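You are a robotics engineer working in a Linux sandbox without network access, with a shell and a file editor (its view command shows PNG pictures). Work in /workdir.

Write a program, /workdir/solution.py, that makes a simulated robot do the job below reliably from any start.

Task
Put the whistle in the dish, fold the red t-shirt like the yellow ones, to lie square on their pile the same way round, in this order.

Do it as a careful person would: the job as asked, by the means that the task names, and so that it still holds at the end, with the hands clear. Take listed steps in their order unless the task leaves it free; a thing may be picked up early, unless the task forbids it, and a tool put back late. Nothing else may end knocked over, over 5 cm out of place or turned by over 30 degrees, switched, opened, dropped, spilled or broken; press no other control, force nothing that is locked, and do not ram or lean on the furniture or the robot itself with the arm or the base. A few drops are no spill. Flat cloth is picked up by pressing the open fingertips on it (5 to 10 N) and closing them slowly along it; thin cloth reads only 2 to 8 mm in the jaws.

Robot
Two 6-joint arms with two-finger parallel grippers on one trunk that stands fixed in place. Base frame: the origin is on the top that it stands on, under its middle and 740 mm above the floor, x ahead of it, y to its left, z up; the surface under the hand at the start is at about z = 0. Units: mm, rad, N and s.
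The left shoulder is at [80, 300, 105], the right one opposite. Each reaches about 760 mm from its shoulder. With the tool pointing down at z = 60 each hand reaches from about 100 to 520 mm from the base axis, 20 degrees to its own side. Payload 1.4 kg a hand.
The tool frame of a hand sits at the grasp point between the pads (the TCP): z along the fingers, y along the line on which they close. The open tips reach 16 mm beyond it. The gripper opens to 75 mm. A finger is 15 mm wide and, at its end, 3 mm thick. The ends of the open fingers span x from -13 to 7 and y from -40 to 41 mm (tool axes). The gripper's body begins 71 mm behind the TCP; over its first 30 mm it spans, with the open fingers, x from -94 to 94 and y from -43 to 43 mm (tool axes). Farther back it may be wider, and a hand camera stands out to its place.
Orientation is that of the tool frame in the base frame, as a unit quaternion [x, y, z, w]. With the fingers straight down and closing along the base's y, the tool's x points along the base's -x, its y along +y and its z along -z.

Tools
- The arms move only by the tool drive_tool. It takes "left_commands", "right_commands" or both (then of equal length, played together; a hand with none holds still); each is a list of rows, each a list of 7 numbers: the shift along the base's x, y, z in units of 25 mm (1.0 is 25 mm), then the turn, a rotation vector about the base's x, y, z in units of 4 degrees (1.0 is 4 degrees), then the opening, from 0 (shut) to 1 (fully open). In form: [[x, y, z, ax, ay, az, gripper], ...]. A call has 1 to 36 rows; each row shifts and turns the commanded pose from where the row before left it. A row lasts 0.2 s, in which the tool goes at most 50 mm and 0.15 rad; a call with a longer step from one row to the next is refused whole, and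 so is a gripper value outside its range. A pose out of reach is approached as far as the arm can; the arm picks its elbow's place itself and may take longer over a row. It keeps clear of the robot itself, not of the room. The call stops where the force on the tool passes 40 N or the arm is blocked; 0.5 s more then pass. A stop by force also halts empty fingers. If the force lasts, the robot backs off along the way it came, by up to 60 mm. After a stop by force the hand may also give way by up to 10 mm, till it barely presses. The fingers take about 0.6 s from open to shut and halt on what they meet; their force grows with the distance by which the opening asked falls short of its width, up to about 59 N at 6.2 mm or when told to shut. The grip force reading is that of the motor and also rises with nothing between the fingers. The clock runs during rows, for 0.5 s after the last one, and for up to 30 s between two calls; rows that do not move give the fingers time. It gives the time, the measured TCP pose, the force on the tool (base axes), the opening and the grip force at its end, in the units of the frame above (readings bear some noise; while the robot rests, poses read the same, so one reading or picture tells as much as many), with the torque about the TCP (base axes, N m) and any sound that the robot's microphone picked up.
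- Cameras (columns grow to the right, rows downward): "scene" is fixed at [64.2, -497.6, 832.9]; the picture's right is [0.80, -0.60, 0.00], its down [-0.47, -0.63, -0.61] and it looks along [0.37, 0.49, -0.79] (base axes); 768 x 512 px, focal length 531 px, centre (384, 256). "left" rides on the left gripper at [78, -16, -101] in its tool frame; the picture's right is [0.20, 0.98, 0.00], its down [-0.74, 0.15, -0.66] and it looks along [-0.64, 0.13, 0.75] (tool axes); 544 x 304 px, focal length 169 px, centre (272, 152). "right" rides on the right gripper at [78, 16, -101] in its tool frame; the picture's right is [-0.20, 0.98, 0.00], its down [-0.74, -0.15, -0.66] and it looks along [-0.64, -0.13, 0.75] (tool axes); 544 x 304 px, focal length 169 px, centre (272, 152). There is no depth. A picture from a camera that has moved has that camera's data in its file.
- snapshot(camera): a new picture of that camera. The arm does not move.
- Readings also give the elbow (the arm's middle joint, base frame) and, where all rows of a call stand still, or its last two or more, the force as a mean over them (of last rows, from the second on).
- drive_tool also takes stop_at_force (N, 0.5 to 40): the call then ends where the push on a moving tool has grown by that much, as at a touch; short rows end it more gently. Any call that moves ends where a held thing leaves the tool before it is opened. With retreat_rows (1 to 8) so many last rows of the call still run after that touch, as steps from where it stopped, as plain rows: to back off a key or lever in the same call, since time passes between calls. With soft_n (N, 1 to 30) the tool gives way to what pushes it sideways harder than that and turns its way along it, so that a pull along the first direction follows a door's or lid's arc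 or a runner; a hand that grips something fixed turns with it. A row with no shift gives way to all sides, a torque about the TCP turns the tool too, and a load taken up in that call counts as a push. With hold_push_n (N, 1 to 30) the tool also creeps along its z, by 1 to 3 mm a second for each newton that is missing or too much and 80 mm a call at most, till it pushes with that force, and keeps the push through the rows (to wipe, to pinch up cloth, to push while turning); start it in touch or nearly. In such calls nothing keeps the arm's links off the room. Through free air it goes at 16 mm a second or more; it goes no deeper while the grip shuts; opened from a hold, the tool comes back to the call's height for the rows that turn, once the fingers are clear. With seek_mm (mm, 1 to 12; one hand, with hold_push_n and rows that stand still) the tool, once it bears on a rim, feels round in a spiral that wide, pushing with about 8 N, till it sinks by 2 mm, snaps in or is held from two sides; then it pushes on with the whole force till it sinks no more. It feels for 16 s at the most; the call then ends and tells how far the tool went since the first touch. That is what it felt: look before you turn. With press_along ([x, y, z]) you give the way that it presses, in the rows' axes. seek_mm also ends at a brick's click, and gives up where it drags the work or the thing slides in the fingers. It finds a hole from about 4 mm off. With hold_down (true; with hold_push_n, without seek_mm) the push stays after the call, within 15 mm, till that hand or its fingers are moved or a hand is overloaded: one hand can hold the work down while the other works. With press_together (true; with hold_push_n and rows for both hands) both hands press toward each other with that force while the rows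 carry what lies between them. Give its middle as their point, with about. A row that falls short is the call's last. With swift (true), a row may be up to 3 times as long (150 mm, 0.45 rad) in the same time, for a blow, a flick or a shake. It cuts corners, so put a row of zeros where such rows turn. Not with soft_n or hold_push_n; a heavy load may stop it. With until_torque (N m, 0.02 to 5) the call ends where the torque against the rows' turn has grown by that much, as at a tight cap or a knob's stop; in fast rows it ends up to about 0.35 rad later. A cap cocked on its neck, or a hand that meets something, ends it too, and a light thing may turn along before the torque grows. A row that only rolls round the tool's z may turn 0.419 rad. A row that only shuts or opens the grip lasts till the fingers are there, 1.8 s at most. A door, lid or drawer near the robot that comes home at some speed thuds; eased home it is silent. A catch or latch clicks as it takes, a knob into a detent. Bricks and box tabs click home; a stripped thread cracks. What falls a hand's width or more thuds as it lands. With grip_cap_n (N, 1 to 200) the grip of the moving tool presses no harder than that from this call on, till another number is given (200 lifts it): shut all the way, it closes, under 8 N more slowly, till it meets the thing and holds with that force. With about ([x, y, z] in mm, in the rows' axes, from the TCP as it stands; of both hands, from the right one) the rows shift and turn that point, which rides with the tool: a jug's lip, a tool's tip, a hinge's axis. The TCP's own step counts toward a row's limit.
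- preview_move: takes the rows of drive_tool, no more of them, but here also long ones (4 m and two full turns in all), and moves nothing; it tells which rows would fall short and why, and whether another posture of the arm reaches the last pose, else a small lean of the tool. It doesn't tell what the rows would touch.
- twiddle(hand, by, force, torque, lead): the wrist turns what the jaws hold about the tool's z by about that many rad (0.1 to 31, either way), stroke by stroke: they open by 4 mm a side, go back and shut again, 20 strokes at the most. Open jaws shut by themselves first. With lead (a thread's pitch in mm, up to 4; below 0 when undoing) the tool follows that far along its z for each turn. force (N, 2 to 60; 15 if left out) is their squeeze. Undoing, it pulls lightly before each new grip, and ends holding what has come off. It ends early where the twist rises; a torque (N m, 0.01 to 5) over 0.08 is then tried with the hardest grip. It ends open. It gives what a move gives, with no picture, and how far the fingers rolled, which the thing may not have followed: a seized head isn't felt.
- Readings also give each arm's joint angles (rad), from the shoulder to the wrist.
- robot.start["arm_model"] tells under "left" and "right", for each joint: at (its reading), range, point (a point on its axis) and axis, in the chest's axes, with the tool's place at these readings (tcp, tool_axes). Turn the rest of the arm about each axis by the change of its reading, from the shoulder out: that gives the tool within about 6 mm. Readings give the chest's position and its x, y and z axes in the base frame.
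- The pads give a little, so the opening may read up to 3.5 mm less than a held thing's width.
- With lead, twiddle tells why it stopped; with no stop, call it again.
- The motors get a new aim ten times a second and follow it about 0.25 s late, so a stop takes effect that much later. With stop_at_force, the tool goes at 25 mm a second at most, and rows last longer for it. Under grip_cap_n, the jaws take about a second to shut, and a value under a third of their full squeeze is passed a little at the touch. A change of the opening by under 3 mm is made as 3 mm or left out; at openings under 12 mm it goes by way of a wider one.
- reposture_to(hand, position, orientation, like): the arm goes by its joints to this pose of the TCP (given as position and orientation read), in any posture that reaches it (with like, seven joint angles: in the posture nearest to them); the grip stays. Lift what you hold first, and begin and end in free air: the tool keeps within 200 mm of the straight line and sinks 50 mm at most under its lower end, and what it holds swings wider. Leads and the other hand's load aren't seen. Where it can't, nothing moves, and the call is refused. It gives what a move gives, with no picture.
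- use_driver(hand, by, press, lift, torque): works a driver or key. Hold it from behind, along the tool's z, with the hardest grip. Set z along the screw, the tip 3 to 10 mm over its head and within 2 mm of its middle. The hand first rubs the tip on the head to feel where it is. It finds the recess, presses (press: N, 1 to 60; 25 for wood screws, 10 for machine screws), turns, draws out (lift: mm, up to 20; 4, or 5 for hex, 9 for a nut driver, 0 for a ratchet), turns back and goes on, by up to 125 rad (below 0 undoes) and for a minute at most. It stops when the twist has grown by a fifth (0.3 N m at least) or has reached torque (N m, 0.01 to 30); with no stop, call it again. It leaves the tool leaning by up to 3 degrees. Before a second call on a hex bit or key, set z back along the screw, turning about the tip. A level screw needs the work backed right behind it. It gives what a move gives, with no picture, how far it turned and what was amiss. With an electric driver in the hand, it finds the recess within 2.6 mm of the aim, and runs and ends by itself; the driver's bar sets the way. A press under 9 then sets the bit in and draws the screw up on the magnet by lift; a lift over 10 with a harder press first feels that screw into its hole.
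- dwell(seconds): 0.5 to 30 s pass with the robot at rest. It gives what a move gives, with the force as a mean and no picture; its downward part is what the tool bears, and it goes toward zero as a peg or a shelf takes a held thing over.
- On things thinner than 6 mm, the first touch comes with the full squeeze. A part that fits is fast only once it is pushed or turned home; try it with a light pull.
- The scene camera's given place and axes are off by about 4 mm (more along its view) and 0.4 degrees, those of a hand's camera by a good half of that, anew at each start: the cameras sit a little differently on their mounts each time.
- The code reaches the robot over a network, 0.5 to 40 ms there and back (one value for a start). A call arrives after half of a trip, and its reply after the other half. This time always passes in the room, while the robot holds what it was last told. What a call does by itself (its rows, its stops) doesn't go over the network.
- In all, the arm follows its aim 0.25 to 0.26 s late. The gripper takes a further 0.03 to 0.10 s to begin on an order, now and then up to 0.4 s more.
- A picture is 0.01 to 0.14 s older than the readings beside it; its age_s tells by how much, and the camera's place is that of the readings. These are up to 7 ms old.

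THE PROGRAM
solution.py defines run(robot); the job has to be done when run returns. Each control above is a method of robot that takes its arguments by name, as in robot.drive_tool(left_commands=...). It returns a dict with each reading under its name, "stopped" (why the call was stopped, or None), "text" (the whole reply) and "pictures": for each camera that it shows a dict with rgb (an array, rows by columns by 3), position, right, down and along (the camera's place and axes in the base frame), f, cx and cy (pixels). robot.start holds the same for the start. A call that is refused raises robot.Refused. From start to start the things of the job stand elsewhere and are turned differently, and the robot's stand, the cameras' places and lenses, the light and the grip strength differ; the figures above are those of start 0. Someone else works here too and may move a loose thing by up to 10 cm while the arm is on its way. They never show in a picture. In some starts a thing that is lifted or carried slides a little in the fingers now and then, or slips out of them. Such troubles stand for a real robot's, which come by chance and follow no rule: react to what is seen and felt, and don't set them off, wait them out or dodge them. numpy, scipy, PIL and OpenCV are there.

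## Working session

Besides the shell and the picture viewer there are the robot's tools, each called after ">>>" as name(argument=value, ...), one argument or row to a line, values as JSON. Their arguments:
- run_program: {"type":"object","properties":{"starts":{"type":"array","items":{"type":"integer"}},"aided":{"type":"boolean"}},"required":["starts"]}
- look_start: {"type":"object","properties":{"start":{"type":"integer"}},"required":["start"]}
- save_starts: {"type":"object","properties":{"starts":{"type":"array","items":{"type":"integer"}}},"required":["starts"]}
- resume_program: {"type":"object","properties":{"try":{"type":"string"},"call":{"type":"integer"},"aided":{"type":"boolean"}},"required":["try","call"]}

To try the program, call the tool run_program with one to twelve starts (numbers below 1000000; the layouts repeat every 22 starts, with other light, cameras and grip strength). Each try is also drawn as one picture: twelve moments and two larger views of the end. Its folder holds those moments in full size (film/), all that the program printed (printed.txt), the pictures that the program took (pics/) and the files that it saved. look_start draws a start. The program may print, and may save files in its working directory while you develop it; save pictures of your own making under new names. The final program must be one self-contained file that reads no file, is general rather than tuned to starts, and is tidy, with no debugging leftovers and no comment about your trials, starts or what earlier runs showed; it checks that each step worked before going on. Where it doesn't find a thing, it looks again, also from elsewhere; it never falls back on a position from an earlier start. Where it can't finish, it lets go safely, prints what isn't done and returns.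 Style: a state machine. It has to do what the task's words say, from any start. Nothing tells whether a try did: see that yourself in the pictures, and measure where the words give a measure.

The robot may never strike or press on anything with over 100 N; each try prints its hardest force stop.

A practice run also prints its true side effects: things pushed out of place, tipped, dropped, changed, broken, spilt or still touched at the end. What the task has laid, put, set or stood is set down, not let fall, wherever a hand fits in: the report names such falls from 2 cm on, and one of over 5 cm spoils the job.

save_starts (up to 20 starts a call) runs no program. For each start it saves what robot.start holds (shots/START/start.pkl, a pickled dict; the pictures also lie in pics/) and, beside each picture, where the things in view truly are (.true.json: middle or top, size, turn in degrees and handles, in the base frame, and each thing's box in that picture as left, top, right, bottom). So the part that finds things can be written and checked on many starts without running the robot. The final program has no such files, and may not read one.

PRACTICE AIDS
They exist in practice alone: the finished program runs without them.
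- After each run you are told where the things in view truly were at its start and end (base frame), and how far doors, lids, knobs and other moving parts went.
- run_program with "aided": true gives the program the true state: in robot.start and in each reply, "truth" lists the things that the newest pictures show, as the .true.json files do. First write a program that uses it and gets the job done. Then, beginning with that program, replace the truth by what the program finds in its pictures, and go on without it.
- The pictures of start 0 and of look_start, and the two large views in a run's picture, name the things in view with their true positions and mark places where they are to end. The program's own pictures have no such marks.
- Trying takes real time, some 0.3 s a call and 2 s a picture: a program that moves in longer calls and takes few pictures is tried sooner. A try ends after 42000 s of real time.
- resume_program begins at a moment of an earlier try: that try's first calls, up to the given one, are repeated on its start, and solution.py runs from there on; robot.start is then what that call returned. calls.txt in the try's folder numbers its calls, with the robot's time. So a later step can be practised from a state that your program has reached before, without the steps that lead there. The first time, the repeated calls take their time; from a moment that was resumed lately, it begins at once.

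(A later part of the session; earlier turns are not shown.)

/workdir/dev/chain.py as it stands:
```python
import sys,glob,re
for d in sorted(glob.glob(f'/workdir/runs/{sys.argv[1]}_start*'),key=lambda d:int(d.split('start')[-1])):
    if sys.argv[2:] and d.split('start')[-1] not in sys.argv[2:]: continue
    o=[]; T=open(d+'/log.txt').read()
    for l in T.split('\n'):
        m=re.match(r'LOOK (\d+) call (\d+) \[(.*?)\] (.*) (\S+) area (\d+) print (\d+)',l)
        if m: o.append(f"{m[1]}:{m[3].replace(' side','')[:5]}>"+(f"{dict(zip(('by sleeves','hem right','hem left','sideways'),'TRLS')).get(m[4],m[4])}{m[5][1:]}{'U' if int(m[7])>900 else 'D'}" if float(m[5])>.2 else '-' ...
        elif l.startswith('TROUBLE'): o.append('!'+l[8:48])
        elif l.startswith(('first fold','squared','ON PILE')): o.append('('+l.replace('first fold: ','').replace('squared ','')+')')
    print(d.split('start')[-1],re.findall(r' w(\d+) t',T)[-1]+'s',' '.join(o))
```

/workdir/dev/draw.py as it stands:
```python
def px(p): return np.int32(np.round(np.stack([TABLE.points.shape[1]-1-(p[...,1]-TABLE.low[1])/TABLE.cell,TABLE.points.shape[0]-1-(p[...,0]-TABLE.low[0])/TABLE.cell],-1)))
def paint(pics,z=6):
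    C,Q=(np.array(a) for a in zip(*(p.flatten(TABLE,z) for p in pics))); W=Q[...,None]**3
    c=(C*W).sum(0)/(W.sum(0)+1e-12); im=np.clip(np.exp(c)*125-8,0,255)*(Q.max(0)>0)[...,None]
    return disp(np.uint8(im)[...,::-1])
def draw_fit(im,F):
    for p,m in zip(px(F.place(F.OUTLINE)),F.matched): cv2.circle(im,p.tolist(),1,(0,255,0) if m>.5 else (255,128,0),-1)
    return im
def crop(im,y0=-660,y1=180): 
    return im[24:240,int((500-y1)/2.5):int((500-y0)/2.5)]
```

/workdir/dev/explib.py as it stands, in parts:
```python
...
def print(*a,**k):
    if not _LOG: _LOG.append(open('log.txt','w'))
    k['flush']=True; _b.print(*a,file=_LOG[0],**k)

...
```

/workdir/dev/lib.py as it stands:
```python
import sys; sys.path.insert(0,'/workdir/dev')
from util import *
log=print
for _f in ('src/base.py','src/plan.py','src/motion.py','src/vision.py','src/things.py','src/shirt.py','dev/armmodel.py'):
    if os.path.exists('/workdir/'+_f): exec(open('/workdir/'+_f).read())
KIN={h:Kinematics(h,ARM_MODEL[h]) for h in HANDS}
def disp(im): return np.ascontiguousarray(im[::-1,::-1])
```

>>> run_program(
  starts=[230,231,232,233,234,235,236,237,238,239,240,241],
  aided=true,
)

```text
start 230: the program ran to its end; ended at 626 s after 447 calls; force stops 0; side effects: none; picture: runs/057_start230/film.png
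truly, at the start (base frame, mm): whistle middle [526.0, 52.0, 11.0], turned 97.0 degrees; dish top [504.0, 218.0, 4.0], turned -99.0 degrees; red t-shirt middle [339.0, -436.0, 28.0], its own corners (two of the hem, then the upper outer ends) [[346.0, -376.0, 36.0], [364.0, -431.0, 1.0], [326.0, -489.0, 1.0], [306.0, -333.0, 15.0]], the middle of its top edge [278.0, -433.0, 2.0], 20% lying open; dish middle [504.0, 218.0, 9.0], turned -99.0 degrees; folded yellow t-shirt middle [281.0, 125.0, 39.0], turned 100.0 degrees; folded yellow t-shirt middle [276.0, 122.0, 18.0], turned 99.0 degrees; laundry board middle [279.0, 126.0, 4.0], turned 99.0 degrees
truly, at the end (base frame, mm): whistle middle [508.0, 222.0, 15.0], turned 83.0 degrees; dish top [504.0, 218.0, 4.0], turned -99.0 degrees; red t-shirt middle [295.0, 118.0, 64.0], its own corners (two of the hem, then the upper outer ends) [[238.0, 12.0, 25.0], [232.0, 160.0, 54.0], [252.0, 76.0, 55.0], [228.0, 96.0, 59.0]], the middle of its top edge [165.0, 98.0, 51.0], 29% lying open; folded yellow t-shirt middle [281.0, 125.0, 39.0], turned 100.0 degrees
truly, parts that move: bedside lamp switch slides from 0 (shut) to 2 (open) mm: -0 at the start, -0 to -0 on the way, -0 at the end

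start 231: the program ran to its end; ended at 667 s after 446 calls; force stops 0; side effects: none; picture: runs/057_start231/film.png
truly, at the start (base frame, mm): whistle middle [512.0, 131.0, 11.0], turned 83.0 degrees; dish top [513.0, 259.0, 4.0], turned 98.0 degrees; red t-shirt middle [372.0, -365.0, 28.0], its own corners (two of the hem, then the upper outer ends) [[392.0, -308.0, 36.0], [398.0, -365.0, 1.0], [348.0, -414.0, 1.0], [363.0, -258.0, 15.0]], the middle of its top edge [314.0, -349.0, 2.0], 20% lying open; folded yellow t-shirt middle [304.0, 216.0, 39.0], turned 101.0 degrees; folded yellow t-shirt middle [299.0, 213.0, 18.0], turned 100.0 degrees; dish middle [513.0, 259.0, 9.0], turned 98.0 degrees; laundry board middle [303.0, 218.0, 4.0], turned 100.0 degrees
truly, at the end (base frame, mm): whistle middle [520.0, 256.0, 15.0], turned 95.0 degrees; dish top [513.0, 259.0, 4.0], turned 98.0 degrees; red t-shirt middle [339.0, 210.0, 68.0], its own corners (two of the hem, then the upper outer ends) [[255.0, 159.0, 59.0], [244.0, 217.0, 55.0], [314.0, 143.0, 64.0], [317.0, 258.0, 77.0]], the middle of its top edge [227.0, 197.0, 52.0], 23% lying open; folded yellow t-shirt middle [304.0, 216.0, 39.0], turned 101.0 degrees; folded yellow t-shirt middle [299.0, 213.0, 18.0], turned 100.0 degrees
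truly, parts that move: bedside lamp switch slides from 0 (shut) to 2 (open) mm: -0 at the start, -0 to -0 on the way, -0 at the end
Not done: the red t-shirt does not lie neatly folded on the pile.

start 232: the program ran to its end; ended at 590 s after 405 calls; force stops 0; side effects: none; picture: runs/057_start232/film.png
truly, at the start (base frame, mm): whistle middle [523.0, 129.0, 11.0], turned 111.0 degrees; dish top [512.0, 253.0, 4.0], turned -5.0 degrees; red t-shirt middle [373.0, -298.0, 28.0], its own corners (two of the hem, then the upper outer ends) [[383.0, -239.0, 36.0], [398.0, -294.0, 1.0], [357.0, -350.0, 1.0], [345.0, -194.0, 15.0]], the middle of its top edge [312.0, -292.0, 2.0], 20% lying open; folded yellow t-shirt middle [288.0, 210.0, 39.0], turned 96.0 degrees; folded yellow t-shirt middle [283.0, 209.0, 18.0], turned 95.0 degrees; dish middle [512.0, 253.0, 9.0], turned -5.0 degrees; laundry board middle [287.0, 212.0, 4.0], turned 96.0 degrees
truly, at the end (base frame, mm): whistle middle [519.0, 252.0, 15.0], turned 177.0 degrees; dish top [512.0, 253.0, 4.0], turned -5.0 degrees; red t-shirt middle [307.0, 205.0, 67.0], its own corners (two of the hem, then the upper outer ends) [[209.0, 133.0, 51.0], [234.0, 254.0, 54.0], [276.0, 159.0, 68.0], [280.0, 247.0, 92.0]], the middle of its top edge [192.0, 213.0, 51.0], 25% lying open; folded yellow t-shirt middle [288.0, 210.0, 39.0], turned 96.0 degrees
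truly, parts that move: bedside lamp switch slides from 0 (shut) to 2 (open) mm: -0 at the start, -0 to -0 on the way, -0 at the end
Not done: the red t-shirt does not lie neatly folded on the pile.

start 233: the program ran to its end; ended at 354 s after 264 calls; force stops 0; side effects: none; picture: runs/057_start233/film.png
truly, at the start (base frame, mm): whistle middle [522.0, 154.0, 11.0], turned 64.0 degrees; dish top [533.0, 294.0, 4.0], turned 86.0 degrees; red t-shirt middle [383.0, -329.0, 28.0], its own corners (two of the hem, then the upper outer ends) [[389.0, -269.0, 36.0], [408.0, -323.0, 1.0], [371.0, -382.0, 1.0], [349.0, -227.0, 15.0]], the middle of its top edge [322.0, -327.0, 2.0], 20% lying open; folded yellow t-shirt middle [309.0, 186.0, 39.0], turned 95.0 degrees; folded yellow t-shirt middle [303.0, 185.0, 18.0], turned 94.0 degrees; dish middle [533.0, 294.0, 9.0], turned 86.0 degrees; laundry board middle [308.0, 187.0, 4.0], turned 95.0 degrees
truly, at the end (base frame, mm): whistle middle [535.0, 286.0, 15.0], turned 84.0 degrees; dish top [533.0, 294.0, 4.0], turned 86.0 degrees; red t-shirt middle [312.0, 185.0, 65.0], its own corners (two of the hem, then the upper outer ends) [[228.0, 138.0, 61.0], [243.0, 267.0, 61.0], [238.0, 168.0, 63.0], [272.0, 212.0, 84.0]], the middle of its top edge [191.0, 173.0, 43.0], 29% lying open; folded yellow t-shirt middle [309.0, 186.0, 39.0], turned 95.0 degrees; folded yellow t-shirt middle [303.0, 185.0, 18.0], turned 94.0 degrees
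truly, parts that move: bedside lamp switch slides from 0 (shut) to 2 (open) mm: -0 at the start, -0 to -0 on the way, -0 at the end

start 234: the program ran to its end; ended at 480 s after 342 calls; force stops 0; side effects: none; picture: runs/057_start234/film.png
truly, at the start (base frame, mm): whistle middle [481.0, 145.0, 11.0], turned 117.0 degrees; dish top [509.0, 265.0, 4.0], turned 18.0 degrees; red t-shirt middle [352.0, -320.0, 28.0], its own corners (two of the hem, then the upper outer ends) [[348.0, -260.0, 36.0], [375.0, -310.0, 1.0], [348.0, -374.0, 1.0], [301.0, -225.0, 15.0]], the middle of its top edge [292.0, -328.0, 2.0], 20% lying open; folded yellow t-shirt middle [292.0, 208.0, 39.0], turned 87.0 degrees; dish middle [509.0, 265.0, 9.0], turned 18.0 degrees; folded yellow t-shirt middle [289.0, 214.0, 18.0], turned 86.0 degrees; laundry board middle [291.0, 210.0, 4.0], turned 86.0 degrees
truly, at the end (base frame, mm): whistle middle [516.0, 268.0, 15.0], turned -161.0 degrees; dish top [509.0, 265.0, 4.0], turned 18.0 degrees; red t-shirt middle [307.0, 192.0, 69.0], its own corners (two of the hem, then the upper outer ends) [[218.0, 141.0, 63.0], [278.0, 279.0, 55.0], [243.0, 152.0, 65.0], [264.0, 222.0, 82.0]], the middle of its top edge [204.0, 219.0, 51.0], 25% lying open; folded yellow t-shirt middle [292.0, 208.0, 39.0], turned 87.0 degrees
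truly, parts that move: bedside lamp switch slides from 0 (shut) to 2 (open) mm: -0 at the start, -0 to -0 on the way, -0 at the end
Not done: the red t-shirt does not lie neatly folded on the pile.

start 235: the program ran to its end; ended at 596 s after 400 calls; force stops 0; side effects: none; picture: runs/057_start235/film.png
truly, at the start (base frame, mm): whistle middle [513.0, 160.0, 11.0], turned 110.0 degrees; dish top [523.0, 291.0, 4.0], turned 91.0 degrees; red t-shirt middle [409.0, -349.0, 28.0], its own corners (two of the hem, then the upper outer ends) [[401.0, -289.0, 36.0], [432.0, -337.0, 1.0], [409.0, -404.0, 1.0], [352.0, -258.0, 15.0]], the middle of its top edge [350.0, -361.0, 2.0], 20% lying open; dish middle [523.0, 291.0, 9.0], turned 91.0 degrees; folded yellow t-shirt middle [285.0, 182.0, 39.0], turned 83.0 degrees; folded yellow t-shirt middle [283.0, 191.0, 18.0], turned 82.0 degrees; laundry board middle [284.0, 183.0, 4.0], turned 82.0 degrees
truly, at the end (base frame, mm): whistle middle [529.0, 288.0, 15.0], turned 91.0 degrees; dish top [523.0, 291.0, 4.0], turned 91.0 degrees; red t-shirt middle [214.0, -101.0, 28.0], its own corners (two of the hem, then the upper outer ends) [[204.0, -174.0, 2.0], [257.0, -45.0, 1.0], [230.0, -167.0, 19.0], [219.0, -55.0, 18.0]], the middle of its top edge [161.0, -73.0, 2.0], 16% lying open; folded yellow t-shirt middle [285.0, 182.0, 39.0], turned 83.0 degrees
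truly, parts that move: bedside lamp switch slides from 0 (shut) to 2 (open) mm: -0 at the start, -0 to -0 on the way, -0 at the end
Not done: the red t-shirt does not lie neatly folded on the pile.

start 236: the program ran to its end; ended at 383 s after 269 calls; force stops 0; side effects: none; picture: runs/057_start236/film.png
truly, at the start (base frame, mm): whistle middle [514.0, 116.0, 11.0], turned 83.0 degrees; dish top [521.0, 293.0, 4.0], turned 102.0 degrees; red t-shirt middle [303.0, -384.0, 28.0], its own corners (two of the hem, then the upper outer ends) [[305.0, -324.0, 36.0], [328.0, -376.0, 1.0], [295.0, -438.0, 1.0], [262.0, -285.0, 15.0]], the middle of its top edge [243.0, -386.0, 2.0], 20% lying open; folded yellow t-shirt middle [296.0, 243.0, 39.0], turned 89.0 degrees; folded yellow t-shirt middle [293.0, 247.0, 18.0], turned 88.0 degrees; laundry board middle [295.0, 244.0, 4.0], turned 88.0 degrees; dish middle [521.0, 293.0, 9.0], turned 102.0 degrees
truly, at the end (base frame, mm): whistle middle [526.0, 295.0, 15.0], turned 100.0 degrees; dish top [521.0, 293.0, 4.0], turned 102.0 degrees; red t-shirt middle [309.0, 237.0, 63.0], its own corners (two of the hem, then the upper outer ends) [[239.0, 141.0, 19.0], [239.0, 319.0, 58.0], [237.0, 222.0, 51.0], [277.0, 275.0, 74.0]], the middle of its top edge [183.0, 248.0, 50.0], 31% lying open; folded yellow t-shirt middle [296.0, 243.0, 39.0], turned 89.0 degrees
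truly, parts that move: bedside lamp switch slides from 0 (shut) to 2 (open) mm: -0 at the start, -0 to -0 on the way, -0 at the end
Not done: the red t-shirt does not lie neatly folded on the pile.

start 237: the program ran to its end; ended at 347 s after 241 calls; force stops 0; side effects: none; picture: runs/057_start237/film.png
truly, at the start (base frame, mm): whistle middle [532.0, 151.0, 11.0], turned 69.0 degrees; dish top [520.0, 258.0, 4.0], turned 89.0 degrees; red t-shirt middle [416.0, -367.0, 28.0], its own corners (two of the hem, then the upper outer ends) [[412.0, -307.0, 36.0], [439.0, -357.0, 1.0], [413.0, -421.0, 1.0], [365.0, -272.0, 15.0]], the middle of its top edge [356.0, -375.0, 2.0], 20% lying open; folded yellow t-shirt middle [299.0, 209.0, 39.0], turned 82.0 degrees; folded yellow t-shirt middle [297.0, 219.0, 18.0], turned 81.0 degrees; dish middle [520.0, 258.0, 9.0], turned 89.0 degrees; laundry board middle [298.0, 211.0, 4.0], turned 82.0 degrees
truly, at the end (base frame, mm): whistle middle [527.0, 261.0, 15.0], turned 90.0 degrees; dish top [520.0, 258.0, 4.0], turned 89.0 degrees; red t-shirt middle [321.0, 194.0, 64.0], its own corners (two of the hem, then the upper outer ends) [[238.0, 144.0, 56.0], [276.0, 278.0, 66.0], [235.0, 181.0, 51.0], [310.0, 242.0, 83.0]], the middle of its top edge [202.0, 210.0, 51.0], 29% lying open; folded yellow t-shirt middle [299.0, 209.0, 39.0], turned 82.0 degrees; folded yellow t-shirt middle [297.0, 219.0, 18.0], turned 81.0 degrees
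truly, parts that move: bedside lamp switch slides from 0 (shut) to 2 (open) mm: -0 at the start, -0 to -0 on the way, -0 at the end

start 238: the program ran to its end; ended at 683 s after 485 calls; force stops 0; side effects: none; picture: runs/057_start238/film.png
truly, at the start (base frame, mm): whistle middle [518.0, 153.0, 11.0], turned 118.0 degrees; dish top [495.0, 270.0, 4.0], turned -95.0 degrees; red t-shirt middle [360.0, -314.0, 28.0], its own corners (two of the hem, then the upper outer ends) [[355.0, -254.0, 36.0], [383.0, -303.0, 1.0], [358.0, -369.0, 1.0], [307.0, -220.0, 15.0]], the middle of its top edge [300.0, -323.0, 2.0], 20% lying open; folded yellow t-shirt middle [302.0, 257.0, 39.0], turned 91.0 degrees; folded yellow t-shirt middle [299.0, 261.0, 18.0], turned 90.0 degrees; dish middle [495.0, 270.0, 9.0], turned -95.0 degrees; laundry board middle [301.0, 259.0, 4.0], turned 90.0 degrees
truly, at the end (base frame, mm): whistle middle [497.0, 268.0, 15.0], turned 87.0 degrees; dish top [495.0, 270.0, 4.0], turned -95.0 degrees; red t-shirt middle [306.0, 257.0, 64.0], its own corners (two of the hem, then the upper outer ends) [[228.0, 211.0, 56.0], [238.0, 354.0, 59.0], [228.0, 232.0, 54.0], [283.0, 302.0, 83.0]], the middle of its top edge [186.0, 259.0, 50.0], 29% lying open; folded yellow t-shirt middle [302.0, 258.0, 39.0], turned 91.0 degrees
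truly, parts that move: bedside lamp switch slides from 0 (shut) to 2 (open) mm: -0 at the start, -0 to -0 on the way, -0 at the end
Not done: the red t-shirt does not lie neatly folded on the pile.

start 239: the program ran to its end; ended at 633 s after 437 calls; force stops 0; side effects: none; picture: runs/057_start239/film.png
truly, at the start (base frame, mm): whistle middle [505.0, 189.0, 11.0], turned 104.0 degrees; dish top [514.0, 327.0, 4.0], turned 88.0 degrees; red t-shirt middle [407.0, -368.0, 28.0], its own corners (two of the hem, then the upper outer ends) [[434.0, -314.0, 36.0], [432.0, -371.0, 1.0], [376.0, -413.0, 1.0], [412.0, -260.0, 15.0]], the middle of its top edge [351.0, -344.0, 2.0], 20% lying open; folded yellow t-shirt middle [301.0, 232.0, 39.0], turned 87.0 degrees; folded yellow t-shirt middle [298.0, 238.0, 18.0], turned 86.0 degrees; laundry board middle [300.0, 233.0, 4.0], turned 87.0 degrees; dish middle [514.0, 327.0, 9.0], turned 88.0 degrees
truly, at the end (base frame, mm): whistle middle [518.0, 322.0, 15.0], turned 87.0 degrees; dish top [514.0, 327.0, 4.0], turned 88.0 degrees; red t-shirt middle [323.0, -193.0, 7.0], its own corners (two of the hem, then the upper outer ends) [[395.0, -3.0, 2.0], [218.0, 0.0, 6.0], [218.0, -355.0, 12.0], [548.0, -215.0, 3.0]], the middle of its top edge [348.0, -355.0, 3.0], 78% lying open; folded yellow t-shirt middle [301.0, 232.0, 39.0], turned 87.0 degrees
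truly, parts that move: bedside lamp switch slides from 0 (shut) to 2 (open) mm: -0 at the start, -0 to -0 on the way, -0 at the end
Not done: the red t-shirt does not lie neatly folded on the pile.

start 240: the program ran to its end; ended at 579 s after 376 calls; force stops 0; side effects: none; picture: runs/057_start240/film.png
truly, at the start (base frame, mm): whistle middle [525.0, 163.0, 11.0], turned 112.0 degrees; dish top [531.0, 320.0, 4.0], turned 90.0 degrees; red t-shirt middle [366.0, -228.0, 28.0], its own corners (two of the hem, then the upper outer ends) [[368.0, -168.0, 36.0], [391.0, -220.0, 1.0], [358.0, -282.0, 1.0], [324.0, -129.0, 15.0]], the middle of its top edge [306.0, -230.0, 2.0], 20% lying open; folded yellow t-shirt middle [309.0, 268.0, 39.0], turned 88.0 degrees; folded yellow t-shirt middle [306.0, 273.0, 18.0], turned 88.0 degrees; laundry board middle [308.0, 269.0, 4.0], turned 88.0 degrees; dish middle [531.0, 320.0, 9.0], turned 90.0 degrees
truly, at the end (base frame, mm): whistle middle [541.0, 320.0, 15.0], turned 93.0 degrees; dish top [531.0, 320.0, 4.0], turned 90.0 degrees; red t-shirt middle [208.0, -210.0, 7.0], its own corners (two of the hem, then the upper outer ends) [[119.0, 38.0, 12.0], [313.0, -172.0, 12.0], [114.0, -454.0, 27.0], [386.0, -68.0, 6.0]], the middle of its top edge [316.0, -320.0, 2.0], 60% lying open; folded yellow t-shirt middle [310.0, 268.0, 39.0], turned 88.0 degrees
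truly, parts that move: bedside lamp switch slides from 0 (shut) to 2 (open) mm: -0 at the start, -0 to -0 on the way, -0 at the end
Not done: the red t-shirt does not lie neatly folded on the pile.

start 241: the program ran to its end; ended at 365 s after 259 calls; force stops 0; side effects: none; picture: runs/057_start241/film.png
truly, at the start (base frame, mm): whistle middle [483.0, 165.0, 11.0], turned 97.0 degrees; dish top [510.0, 302.0, 4.0], turned 168.0 degrees; red t-shirt middle [359.0, -272.0, 28.0], its own corners (two of the hem, then the upper outer ends) [[376.0, -214.0, 36.0], [385.0, -271.0, 1.0], [338.0, -322.0, 1.0], [343.0, -165.0, 15.0]], the middle of its top edge [300.0, -259.0, 2.0], 20% lying open; folded yellow t-shirt middle [292.0, 282.0, 39.0], turned 92.0 degrees; folded yellow t-shirt middle [286.0, 284.0, 18.0], turned 91.0 degrees; laundry board middle [291.0, 284.0, 4.0], turned 92.0 degrees; dish middle [510.0, 302.0, 9.0], turned 168.0 degrees
truly, at the end (base frame, mm): whistle middle [521.0, 305.0, 15.0], turned -10.0 degrees; dish top [510.0, 302.0, 4.0], turned 168.0 degrees; red t-shirt middle [316.0, 280.0, 67.0], its own corners (two of the hem, then the upper outer ends) [[247.0, 215.0, 51.0], [285.0, 355.0, 59.0], [255.0, 263.0, 53.0], [295.0, 328.0, 77.0]], the middle of its top edge [190.0, 285.0, 51.0], 26% lying open; folded yellow t-shirt middle [292.0, 282.0, 39.0], turned 92.0 degrees
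truly, parts that move: bedside lamp switch slides from 0 (shut) to 2 (open) mm: -0 at the start, -0 to -0 on the way, -0 at the end
```

```bash
cd /workdir; python3 dev/chain.py 057; python3 dev/over.py 057
```

```text
230 6253s 1:>- 2:drag>- 3:drag>- 4:ends>R.31U 5:sleev>T.76D 6:diago>L.69D 7:side>S.79D 8:side>S.89U 9:first>S.86D (<285,-271 92d 411x259> [23,57] 0.93) (collar 79 hem 229 106956) 10:secon>- (<232,-269 88d 425x167> [11.01,4.93] 0.97) (<232,-269 88d 425x167> [11.01,4.93] 0.97) 11:half>- (<248,-156 85d 219x183> [13.54,16.22] 0.94) (ON PILE <287,94 13d 227x179> <281,116 9d 226x187> 1.06) 12:stack>- 13:stack>L.22U 14:drag>- 15:drag>R.23D 16:ends>R.88U 17:sleev>T.84D 18:diago>L.63D 19:side>S.84D 20:side>S.85U 21:first>S.81D (<273,-274 91d 414x258> [17.89,57] 0.93) (collar 92 hem 232 106062) 22:secon>- (<218,-269 90d 424x164> [11.74,3.83] 0.97) (<218,-269 90d 424x164> [11.74,3.83] 0.97) 23:half>- (<223,-160 87d 222x176> [6.80,5.57] 0.95) (ON PILE <281,103 16d 233x183> <282,119 11d 227x186> 0.87) 24:stack>-
231 6263s 1:>- 2:drag>- 3:ends>R.30D 4:drag>- 5:ends>L.90U 6:side>S.88D 7:side>S.79U 8:diago>L.88D 9:side>S.84U 10:first>S.76D (<277,-238 88d 422x255> [15.97,57] 0.92) (collar 85 hem 242 107006) 11:secon>- (<225,-229 87d 431x159> [3.61,4.21] 0.97) (<225,-229 87d 431x159> [3.61,4.21] 0.97) 12:half>- (<235,-78 83d 220x170> [4.99,5.67] 0.95) !a hand does not hold all layers @ 13:half>- (<233,-82 82d 217x171> [5.92,7.16] 0.94) !a hand fell short of its goal @grasp>tak 14:half>- (<233,-82 82d 218x171> [5.29,7.42] 0.94) !a hand is empty @grasp>take>check_hold 15:half>- 16:drag>- 17:drag>- 18:ends>T.81D 19:diago>L.85D 20:side>S.83D 21:side>S.86U 22:first>S.86D (<283,-228 89d 422x262> [24,57] 0.94) (collar 90 hem 242 112556) 23:secon>- (<220,-219 88d 431x159> [13.65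,5.81] 0.98) (<220,-219 88d 431x159> [13.65,5.81] 0.98) 24:half>- (<256,-76 90d 209x164> [12.13,4.18] 0.97) (ON PILE <330,213 13d 211x159> <301,217 9d 221x194> 1.15) 25:stack>- 26:stack>-
232 5899s 1:>- 2:drag>- 3:drag>- 4:drag>- 5:ends>L.86D 6:side>S.85U 7:first>S.63D (<274,-223 90d 407x243> [32,58] 0.93) (collar 77 hem 208 99969) 8:secon>- (<228,-219 91d 419x158> [14.93,3.48] 0.96) (<228,-219 91d 419x158> [14.93,3.48] 0.96) 9:half>- (<280,-71 96d 225x175> [10.60,2.41] 0.96) (ON PILE <282,211 6d 219x187> <288,228 6d 225x193> 1.13) 10:stack>- 11:stack>- 12:drag>- 13:drag>- 14:ends>R.85U 15:sleev>T.84D 16:diago>L.82D 17:side>S.81D 18:side>S.89U 19:first>S.80D (<282,-225 92d 405x262> [31,55] 0.93) (collar 87 hem 233 107838) 20:secon>- (<226,-217 92d 428x165> [12.69,5.62] 0.97) (<226,-217 92d 428x165> [12.69,5.62] 0.97) 21:half>- (<260,-71 90d 223x181> [5.29,3.91] 0.95) (ON PILE <296,220 4d 208x174> <288,228 5d 225x194> 1.00) 22:stack>- 23:stack>-
233 3692s 1:>- 2:drag>- 3:ends>- 4:drag>- 5:ends>R.72D 6:sleev>T.73U 7:diago>L.79D 8:side>S.88U 9:first>S.83D (<277,-231 89d 414x255> [20,55] 0.91) (collar 73 hem 226 104369) 10:secon>- (<234,-224 81d 430x167> [9.69,4.23] 0.97) (<234,-224 81d 430x167> [9.69,4.23] 0.97) 11:half>- (<266,-97 87d 226x180> [6.03,5.74] 0.96) (ON PILE <309,195 8d 227x191> <319,193 5d 226x189> 0.93) 12:stack>-
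234 4963s 1:>- 2:drag>- 3:ends>- 4:sleev>R.38D 5:drag>L.23D 6:drag>- 7:ends>- 8:sleev>S.40D 9:side>R.72D 10:sleev>T.81D 11:diago>L.74D 12:side>S.83U 13:first>S.80D (<282,-231 92d 417x256> [23,55] 0.92) (collar 71 hem 228 106269) 14:secon>- (<230,-227 89d 432x160> [11.48,8.19] 0.97) (<230,-227 89d 432x160> [11.48,8.19] 0.97) !a hand is empty @turn_over>grasp>take>ch 15:secon>- (<230,-227 89d 430x162> [12.43,7.51] 0.97) (<230,-227 89d 430x162> [12.43,7.51] 0.97) 16:half>- (<245,-104 75d 226x180> [8.98,1.63] 0.95) (ON PILE <320,220 -0d 216x176> <308,230 -5d 219x196> 1.09) 17:stack>- 18:stack>-
235 5978s 1:>- 2:drag>- 3:drag>- 4:ends>T.80D 5:diago>L.73D 6:side>S.78D 7:side>S.85U 8:first>S.84D (<283,-235 87d 414x260> [22,49] 0.94) (collar 93 hem 248 109894) 9:secon>- (<220,-222 85d 426x157> [14.62,16.61] 0.97) (<220,-222 85d 426x157> [14.62,16.61] 0.97) 10:half>- (<241,-69 82d 222x171> [14.11,7.19] 0.95) (ON PILE <274,181 -10d 227x184> <285,181 -7d 224x187> 1.15) 11:stack>- 12:stack>- 13:drag>- 14:drag>- 15:ends>R.86D 16:sleev>T.85D 17:diago>L.81D 18:side>S.83D 19:side>S.82D 20:first>S.85D (<269,-221 89d 415x269> [21,50] 0.93) (collar 93 hem 242 110394) 21:secon>- (<223,-215 85d 424x169> [14.29,3.54] 0.97) (<223,-215 85d 424x169> [14.29,3.54] 0.97) 22:half>- (<251,-77 84d 217x184> [8.59,3.58] 0.95) !a hand fell short of its goal @lift>move 23:half>- (<193,-88 70d 165x178> [18.17,8.00] 0.91)
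236 3975s 1:>- 2:drag>- !a hand is empty @lift>check_hold 3:drag>- 4:drag>- 5:ends>- 6:drag>- 7:ends>T.82D 8:diago>L.77D 9:side>S.81U 10:first>S.75D (<281,-239 92d 393x269> [52,59] 0.94) (collar 86 hem 237 110012) 11:secon>- (<225,-222 87d 430x164> [15.15,6.36] 0.95) (<225,-222 87d 430x164> [15.15,6.36] 0.95) !a hand fell short of its goal @turn_over 12:secon>- (<226,-221 86d 431x170> [14.44,4.55] 0.94) (<226,-221 86d 431x170> [14.44,4.55] 0.94) 13:half>- (<268,-70 86d 230x185> [13.56,2.50] 0.95) (ON PILE <299,252 -1d 239x199> <296,257 -3d 223x190> 1.20) 14:stack>- 15:stack>R.23U
237 3722s 1:>- 2:drag>- 3:ends>- 4:sleev>R.51D 5:drag>- 6:ends>L.55D 7:side>S.89U 8:first>S.85D (<281,-226 91d 417x264> [17.73,58] 0.93) (collar 89 hem 238 110219) 9:secon>- (<219,-222 86d 427x162> [10.85,3.35] 0.97) (<219,-222 86d 427x162> [10.85,3.35] 0.97) !a hand fell short of its goal @turn_over 10:secon>- (<210,-204 86d 426x164> [10.89,2.01] 0.97) (<210,-204 86d 426x164> [10.89,2.01] 0.97) 11:half>- (<247,-83 83d 227x169> [9.60,6.28] 0.97) (ON PILE <314,190 -12d 235x183> <300,206 -8d 224x189> 0.98) 12:stack>-
238 6293s 1:>- 2:drag>L.21D 3:drag>- 4:ends>R.89U 5:sleev>T.79D 6:diago>L.75D 7:side>S.84D 8:side>S.83D 9:first>S.79D (<274,-224 92d 409x250> [21,64] 0.94) (collar 87 hem 212 104475) 10:secon>- (<224,-225 87d 422x170> [11.82,4.41] 0.98) (<224,-225 87d 422x170> [11.82,4.41] 0.98) !a hand fell short of its goal @turn_over 11:secon>- (<225,-226 87d 425x170> [9.32,3.44] 0.97) (<225,-226 87d 425x170> [9.32,3.44] 0.97) !a hand fell short of its goal @turn_over 12:secon>- (<225,-226 87d 425x171> [9.19,3.57] 0.97) (<225,-226 87d 425x171> [9.19,3.57] 0.97) 13:half>- (<257,-72 85d 206x179> [8.15,2.29] 0.95) (ON PILE <295,240 0d 216x172> <296,249 0d 220x185> 1.29) 14:stack>- 15:stack>- 16:drag>-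 17:drag>R.21D 18:ends>R.88U 19:sleev>T.70D 20:diago>L.65D 21:side>S.86D 22:side>S.87U 23:first>S.83D (<273,-229 91d 415x252> [18.00,57] 0.93) (collar 81 hem 223 105525) 24:secon>- (<226,-226 87d 424x160> [12.79,6.00] 0.97) (<226,-226 87d 424x160> [12.79,6.00] 0.97) 25:half>- (<258,-73 87d 208x173> [15.33,6.67] 0.95) (ON PILE <289,247 -4d 223x182> <296,250 0d 220x182> 1.09) 26:stack>- 27:stack>-
239 5865s !the whistle is not in the jaws @ 1:>- 2:drag>- 3:drag>- 4:ends>R.87U 5:sleev>T.84D 6:diago>L.74D 7:side>S.87D 8:side>S.84D 9:first>S.84D (<280,-228 92d 421x257> [18.68,53] 0.92) (collar 78 hem 232 107325) 10:secon>- (<221,-221 90d 433x153> [12.06,2.51] 0.97) (<221,-221 90d 433x153> [12.06,2.51] 0.97) 11:half>- (<235,-73 90d 231x161> [7.08,4.14] 0.96) !a hand does not hold all layers @ 12:half>- (<239,-79 87d 225x165> [7.87,2.76] 0.96) (ON PILE <290,243 -7d 232x178> <289,247 -4d 218x194> 1.00) 13:stack>- 14:stack>- 15:drag>- 16:ends>- 17:sleev>L.61D 18:side>S.64U 19:diago>L.75D 20:side>S.38D 21:drag>- 22:drag>- 23:drag>R.25D 24:ends>L.47D 25:side>S.42U
240 5899s 1:>- 2:drag>- 3:ends>- 4:drag>- 5:ends>R.87D 6:sleev>T.75D 7:diago>L.78D 8:side>S.88U 9:first>S.85D (<279,-230 91d 411x261> [19.43,57] 0.93) (collar 83 hem 235 107894) 10:secon>- (<228,-226 88d 427x164> [8.83,12.60] 0.96) (<228,-226 88d 427x164> [8.83,12.60] 0.96) 11:half>- (<235,-82 92d 220x192> [14.64,3.65] 0.95) !a hand is empty @grasp>take>check_hold 12:half>- (<240,-87 93d 223x191> [9.46,3.68] 0.93) (ON PILE <323,271 5d 226x172> <311,268 0d 225x188> 1.03) 13:stack>- 14:stack>L.28U 15:drag>- 16:ends>L.37D 17:drag>R.26U 18:drag>- 19:drag>R.43U 20:ends>L.27U 21:drag>- 22:ends>T.87D 23:diago>L.80D
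241 3708s 1:>- 2:drag>L.25D 3:ends>L.30D 4:drag>L.23U 5:ends>L.82U 6:side>S.83D 7:side>S.74D 8:diago>L.82D 9:side>S.81U 10:first>S.73D (<279,-232 85d 411x242> [17.03,38] 0.95) (collar 66 hem 242 99419) 11:secon>- (<228,-221 86d 419x163> [15.33,9.54] 0.97) (<228,-221 86d 419x163> [15.33,9.54] 0.97) 12:half>- (<250,-78 81d 207x184> [6.36,5.46] 0.93) (ON PILE <299,285 -3d 219x174> <292,288 0d 222x187> 0.96) 13:stack>-
057/230.02 edges [  3.  10. -17.  24.] size [243. 189.] box [227. 179.] out [ 1. 15.  5.  5.] yaw 3 fill 0.87 print [37. 10.] flaw 1.06
057/230.04 edges [ 0. 16. -8. 20.] size [239. 194.] box [233. 183.] out [1. 5. 7. 4.] yaw 5 fill 0.89 print [41. -1.] flaw 0.87
057/231.05 edges [ 22. -21. -21.   4.] size [224. 169.] box [211. 159.] out [ 2. 12.  4.  6.] yaw 4 fill 0.88 print [37.  8.] flaw 1.15
057/232.02 edges [ -8.  10. -12.  26.] size [230. 202.] box [219. 187.] out [ 4.  7.  5. 10.] yaw 0 fill 0.82 print [36. -8.] flaw 1.13
057/232.04 edges [-2. -2. -9.  9.] size [224. 184.] box [208. 174.] out [ 1. 15.  4.  6.] yaw -1 fill 0.87 print [42. -4.] flaw 1.00
057/233.02 edges [-8. 16. 10. 11.] size [242. 207.] box [227. 191.] out [ 5. 10.  8.  8.] yaw 3 fill 0.84 print [ 41. -13.] flaw 0.93
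057/234.02 edges [ 12. -12.  -1.   7.] size [230. 195.] box [216. 176.] out [ 5.  9. 14.  4.] yaw 5 fill 0.83 print [ 29. -18.] flaw 1.09
057/235.02 edges [-9. 21.  8.  9.] size [243. 204.] box [227. 184.] out [ 3. 13.  8. 12.] yaw -2 fill 0.80 print [37.  2.] flaw 1.15
057/236.02 edges [11. 10.  8. 21.] size [247. 216.] box [239. 199.] out [2. 7. 8. 9.] yaw 1 fill 0.86 print [39.  7.] flaw 1.20
057/237.02 edges [19. -3.  1. 16.] size [250. 200.] box [235. 183.] out [ 2. 13. 10.  6.] yaw -4 fill 0.83 print [41.  1.] flaw 0.98
057/238.02 edges [-5.  5. -0. 15.] size [227. 202.] box [216. 172.] out [ 2.  9. 17. 14.] yaw 0 fill 0.82 print [46. -2.] flaw 1.29
057/238.04 edges [-8. 12.  8.  8.] size [240. 204.] box [223. 182.] out [ 6. 11. 12. 10.] yaw -4 fill 0.82 print [43.  0.] flaw 1.09
057/239.03 edges [ 5. 11. -4. 11.] size [245. 195.] box [232. 178.] out [ 4.  9.  4. 13.] yaw -3 fill 0.85 print [40. -8.] flaw 1.00
057/240.03 edges [15.  5.  1. -6.] size [245. 179.] box [226. 172.] out [ 3. 15.  4.  3.] yaw 5 fill 0.87 print [36. -2.] flaw 1.03
057/241.02 edges [ 4. -2. -4.  1.] size [236. 183.] box [219. 174.] out [ 5. 12.  1.  8.] yaw -3 fill 0.84 print [ 38. -24.] flaw 0.96
```

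View /workdir/dev/m0.png

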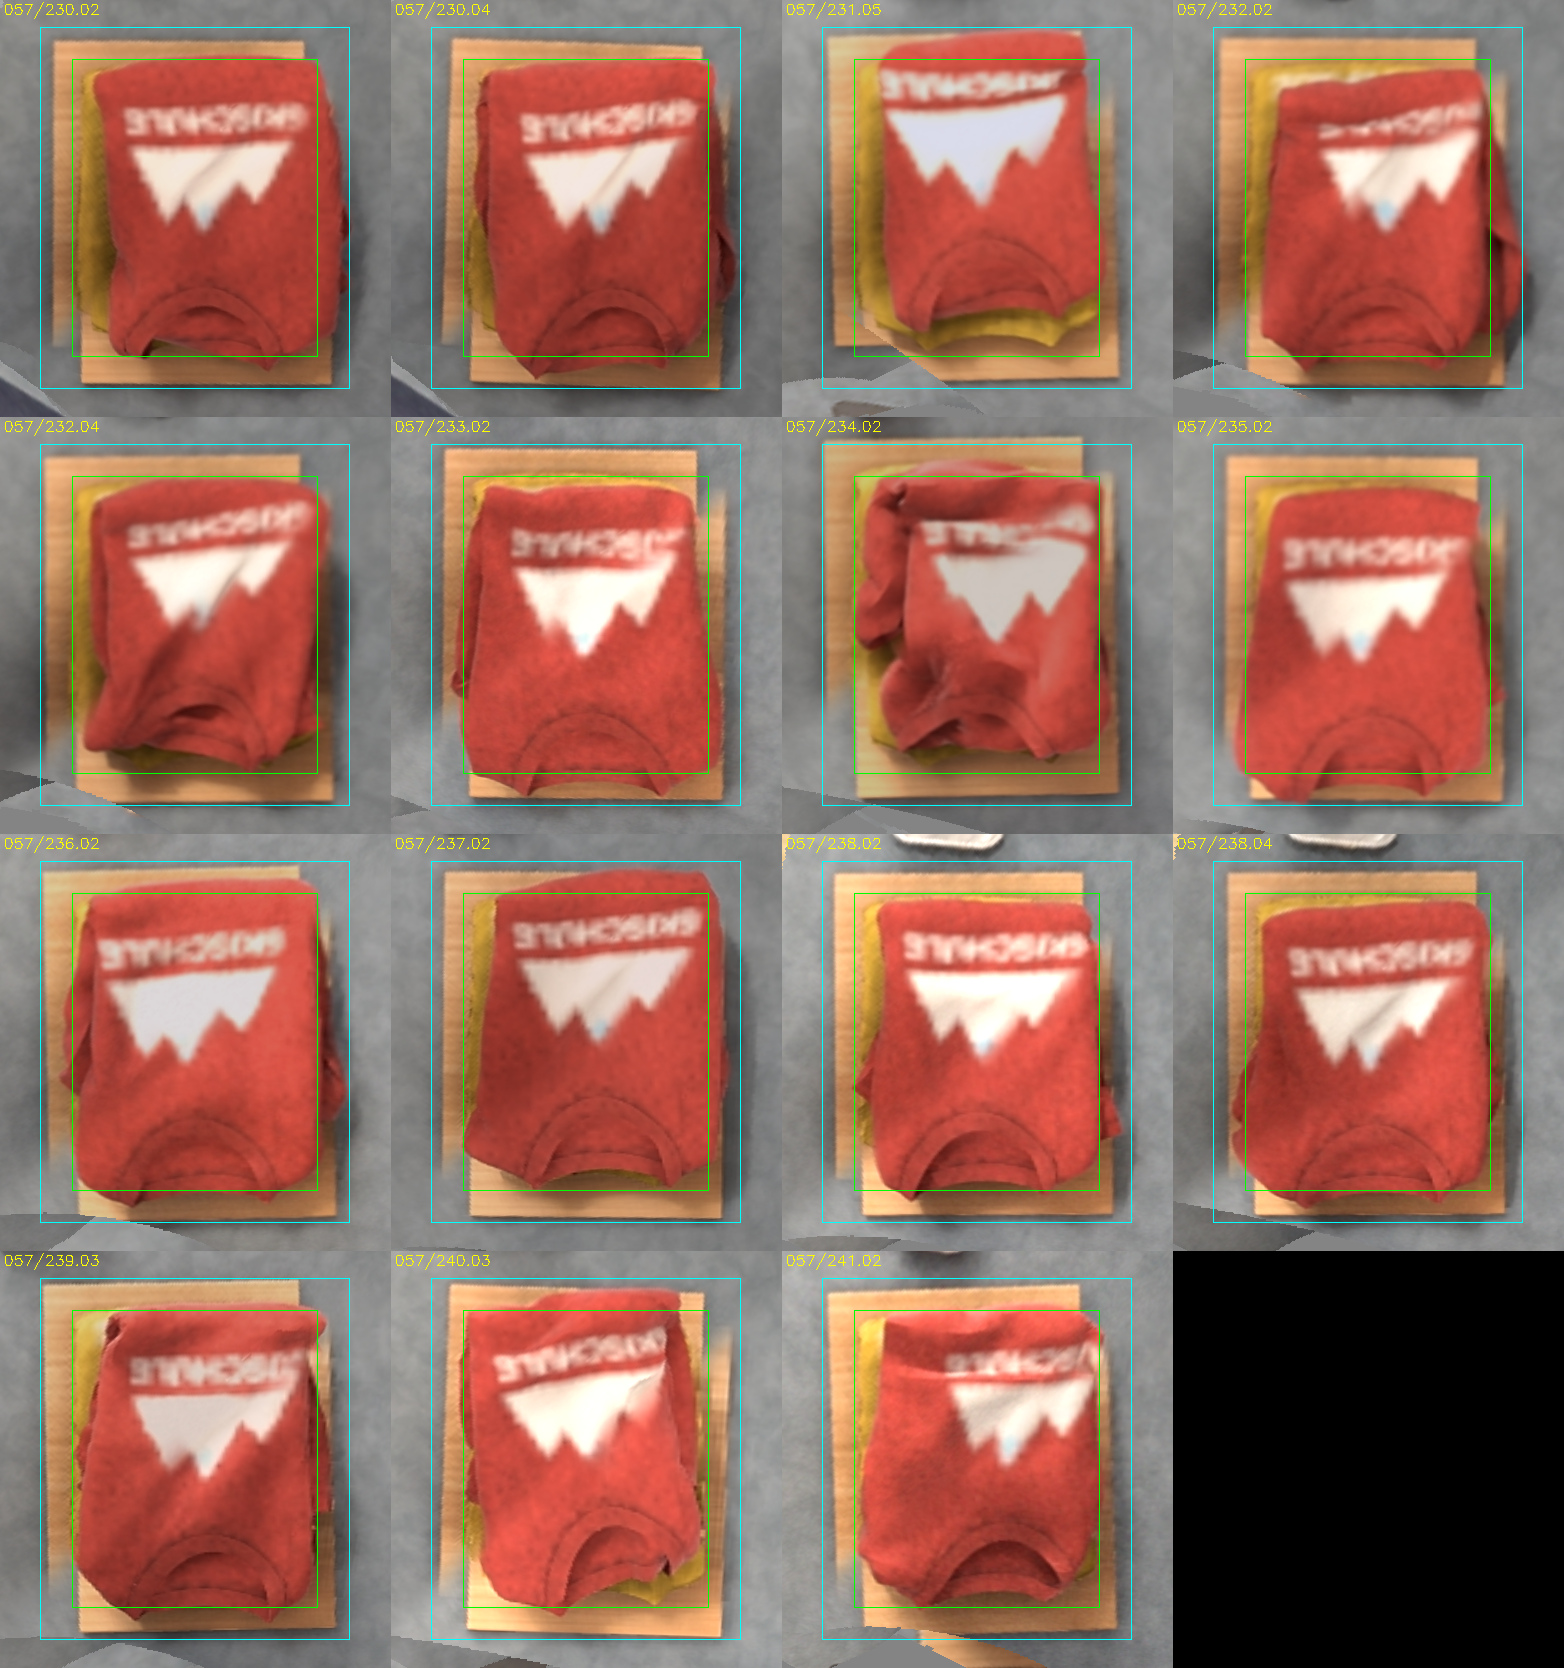

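```bash
cd /workdir && python3 dev/tru.py 057; cat dev/tru.py; grep -h "TROUBLE" runs/057_*/log.txt | cut -c1-120 | sort | uniq -c
```

```text
057_start230 02 c [12, -21, 64] N [-107, -2, 52] corners [[-111, 58, 61], [-93, -108, 34], [105, 76, 72], [114, -93, 67]] top 93.0 open 0.28
057_start230 04 c [13, -9, 64] N [-119, -6, 51] corners [[-130, 39, 51], [-91, -90, 56], [100, 84, 76], [115, -92, 64]] top 93.0 open 0.29
057_start231 05 c [33, -13, 68] N [-79, -4, 52] corners [[-85, 63, 58], [-66, -93, 58], [113, 68, 76], [123, -79, 81]] top 90.0 open 0.23
057_start232 02 c [4, -10, 64] N [-115, 4, 49] corners [[-126, 50, 48], [-91, -104, 23], [93, 67, 72], [105, -81, 67]] top 96.0 open 0.27
057_start232 04 c [18, -7, 67] N [-95, 13, 51] corners [[-93, 81, 72], [-80, -96, 66], [99, 72, 83], [101, -92, 62]] top 99.0 open 0.25
057_start233 02 c [3, -1, 65] N [-119, -3, 43] corners [[-113, 86, 58], [-107, -100, 45], [100, -76, 66], [104, 78, 66]] top 88.0 open 0.29
057_start234 02 c [16, -15, 69] N [-88, 6, 51] corners [[-97, 63, 52], [-95, -85, 71], [96, -90, 74], [106, 71, 64]] top 105.0 open 0.25
057_start235 02 c [-1, 0, 66] N [-121, 8, 46] corners [[-109, 97, 62], [-106, -89, 50], [99, 71, 70], [100, -76, 68]] top 89.0 open 0.29
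057_start236 02 c [13, -6, 63] N [-113, 3, 50] corners [[-109, 81, 51], [-103, -86, 47], [115, 72, 73], [119, -87, 63]] top 89.0 open 0.31
057_start237 02 c [24, -12, 64] N [-96, -13, 51] corners [[-90, -99, 52], [-80, 95, 61], [111, 69, 75], [130, -88, 67]] top 89.0 open 0.29
057_start238 02 c [10, -8, 65] N [-107, 3, 51] corners [[-110, 71, 59], [-70, -114, 51], [105, -84, 62], [106, 71, 72]] top 89.0 open 0.27
057_start238 04 c [4, 0, 64] N [-116, 4, 50] corners [[-114, 80, 56], [-105, -86, 50], [93, 81, 74], [104, -82, 66]] top 92.0 open 0.29
057_start239 03 c [11, -8, 66] N [-116, 0, 50] corners [[-114, 66, 57], [-112, -78, 45], [102, -92, 77], [107, 61, 79]] top 89.0 open 0.28
057_start240 03 c [29, 3, 67] N [-91, -26, 51] corners [[-101, 68, 60], [-72, -82, 54], [112, 94, 63], [126, -59, 79]] top 95.0 open 0.27
057_start241 02 c [24, -3, 67] N [-102, 7, 51] corners [[-114, 49, 50], [-99, -70, 63], [111, -78, 75], [111, 68, 91]] top 97.0 open 0.26
{'name': 'red t-shirt', 'centre': [316.0, 280.0, 67.0], 'corners': [[176.0, 327.0, 50.0], [195.0, 209.0, 63.0], [406.0, 208.0, 75.0], [401.0, 354.0, 91.0]], 'top_z': 97.0, 'own_corners': [[247.0, 215.0, 51.0], [285.0, 355.0, 59.0], [255.0, 263.0, 53.0], [295.0, 328.0, 77.0]], 'lies_open': 0.26, 'neck': [190.0, 285.0, 51.0]}
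{'name': 'folded yellow t-shirt', 'centre': [292.0, 282.0, 39.0], 'size': [189.0, 229.0, 21.0], 'yaw': 92.0, 'tilt': 0, 'foot_top_z': [29.0, 50.0]}
import sys,glob,json,pickle,numpy as np
from scipy.spatial.transform import Rotation as R
for d in [d for r in sys.argv[1].split(',') for d in sorted(glob.glob(f'/workdir/runs/{r}_start*'))]:
    Y=[t for fn in sorted(glob.glob(d+'/state_*.json'))[:12] for t in json.load(open(fn))['truth'] or [] if 'yellow' in t['name'] and t['centre'][2]>30]
    for f in sorted(glob.glob(d+'/over_*.pkl')):
        D=pickle.load(open(f,'rb'))
        if D['history'][-1]!='stack' or not Y: continue
        s=[t for t in D['truth'] if t['name']=='red t-shirt'][0]; M=R.from_rotvec([0,0,np.radians(Y[0]['yaw']-90)]).as_matrix(); L=lambda p:((np.array(p)-np.array(Y[0]['centre'])*(1,1,0))@M).round().astype(int).tolist()
        print(d[-12:],f[-6:-4],'c',L(s['centre']),'N',L(s['neck']),'corners',sorted(L(s['corners'])),'top',s['top_z'],'open',s['lies_open'])
print(s); print(Y[0])
      2 TROUBLE a hand does not hold all layers @
      1 TROUBLE a hand fell short of its goal @grasp>take>play
      1 TROUBLE a hand fell short of its goal @lift>move>play
      2 TROUBLE a hand fell short of its goal @turn_over>grasp>hover>travel>play
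      2 TROUBLE a hand fell short of its goal @turn_over>lift>move>play
      2 TROUBLE a hand is empty @grasp>take>check_hold
      1 TROUBLE a hand is empty @lift>check_hold
      1 TROUBLE a hand is empty @turn_over>grasp>take>check_hold
      1 TROUBLE the whistle is not in the jaws @
```

```bash
cd /workdir && ls runs/057_start233/film; python3 - <<'EOF'
import cv2,glob,numpy as np
ims=[]
for s in (233,237,241,230,238,236):
    f=sorted(glob.glob(f'runs/057_start{s}/pics/*scene.png'))[-1]; im=cv2.imread(f); print(f,im.shape)
    b,g,r=cv2.split(np.float32(im)); m=(r>2*g)&(r>70); n,l,st,c=cv2.connectedComponentsWithStats(np.uint8(m)); k=1+st[1:,4].argmax(); x,y=np.int32(c[k])
    ims.append(cv2.resize(cv2.getRectSubPix(im,(160,130),(float(x),float(y))),None,fx=3.2,fy=3.2,interpolation=cv2.INTER_CUBIC))
cv2.imwrite('dev/m0.png',np.vstack([np.hstack(ims[:3]),np.hstack(ims[3:])]))
EOF
```

```text
00_0s.png
01_21s.png
02_57s.png
03_85s.png
04_118s.png
05_161s.png
06_204s.png
07_262s.png
08_287s.png
09_298s.png
10_336s.png
11_354s.png
runs/057_start233/pics/289_scene.png (512, 768, 3)
runs/057_start237/pics/267_scene.png (512, 768, 3)
runs/057_start241/pics/287_scene.png (512, 768, 3)
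runs/057_start230/pics/478_scene.png (512, 768, 3)
runs/057_start238/pics/515_scene.png (512, 768, 3)
runs/057_start236/pics/297_scene.png (512, 768, 3)
```

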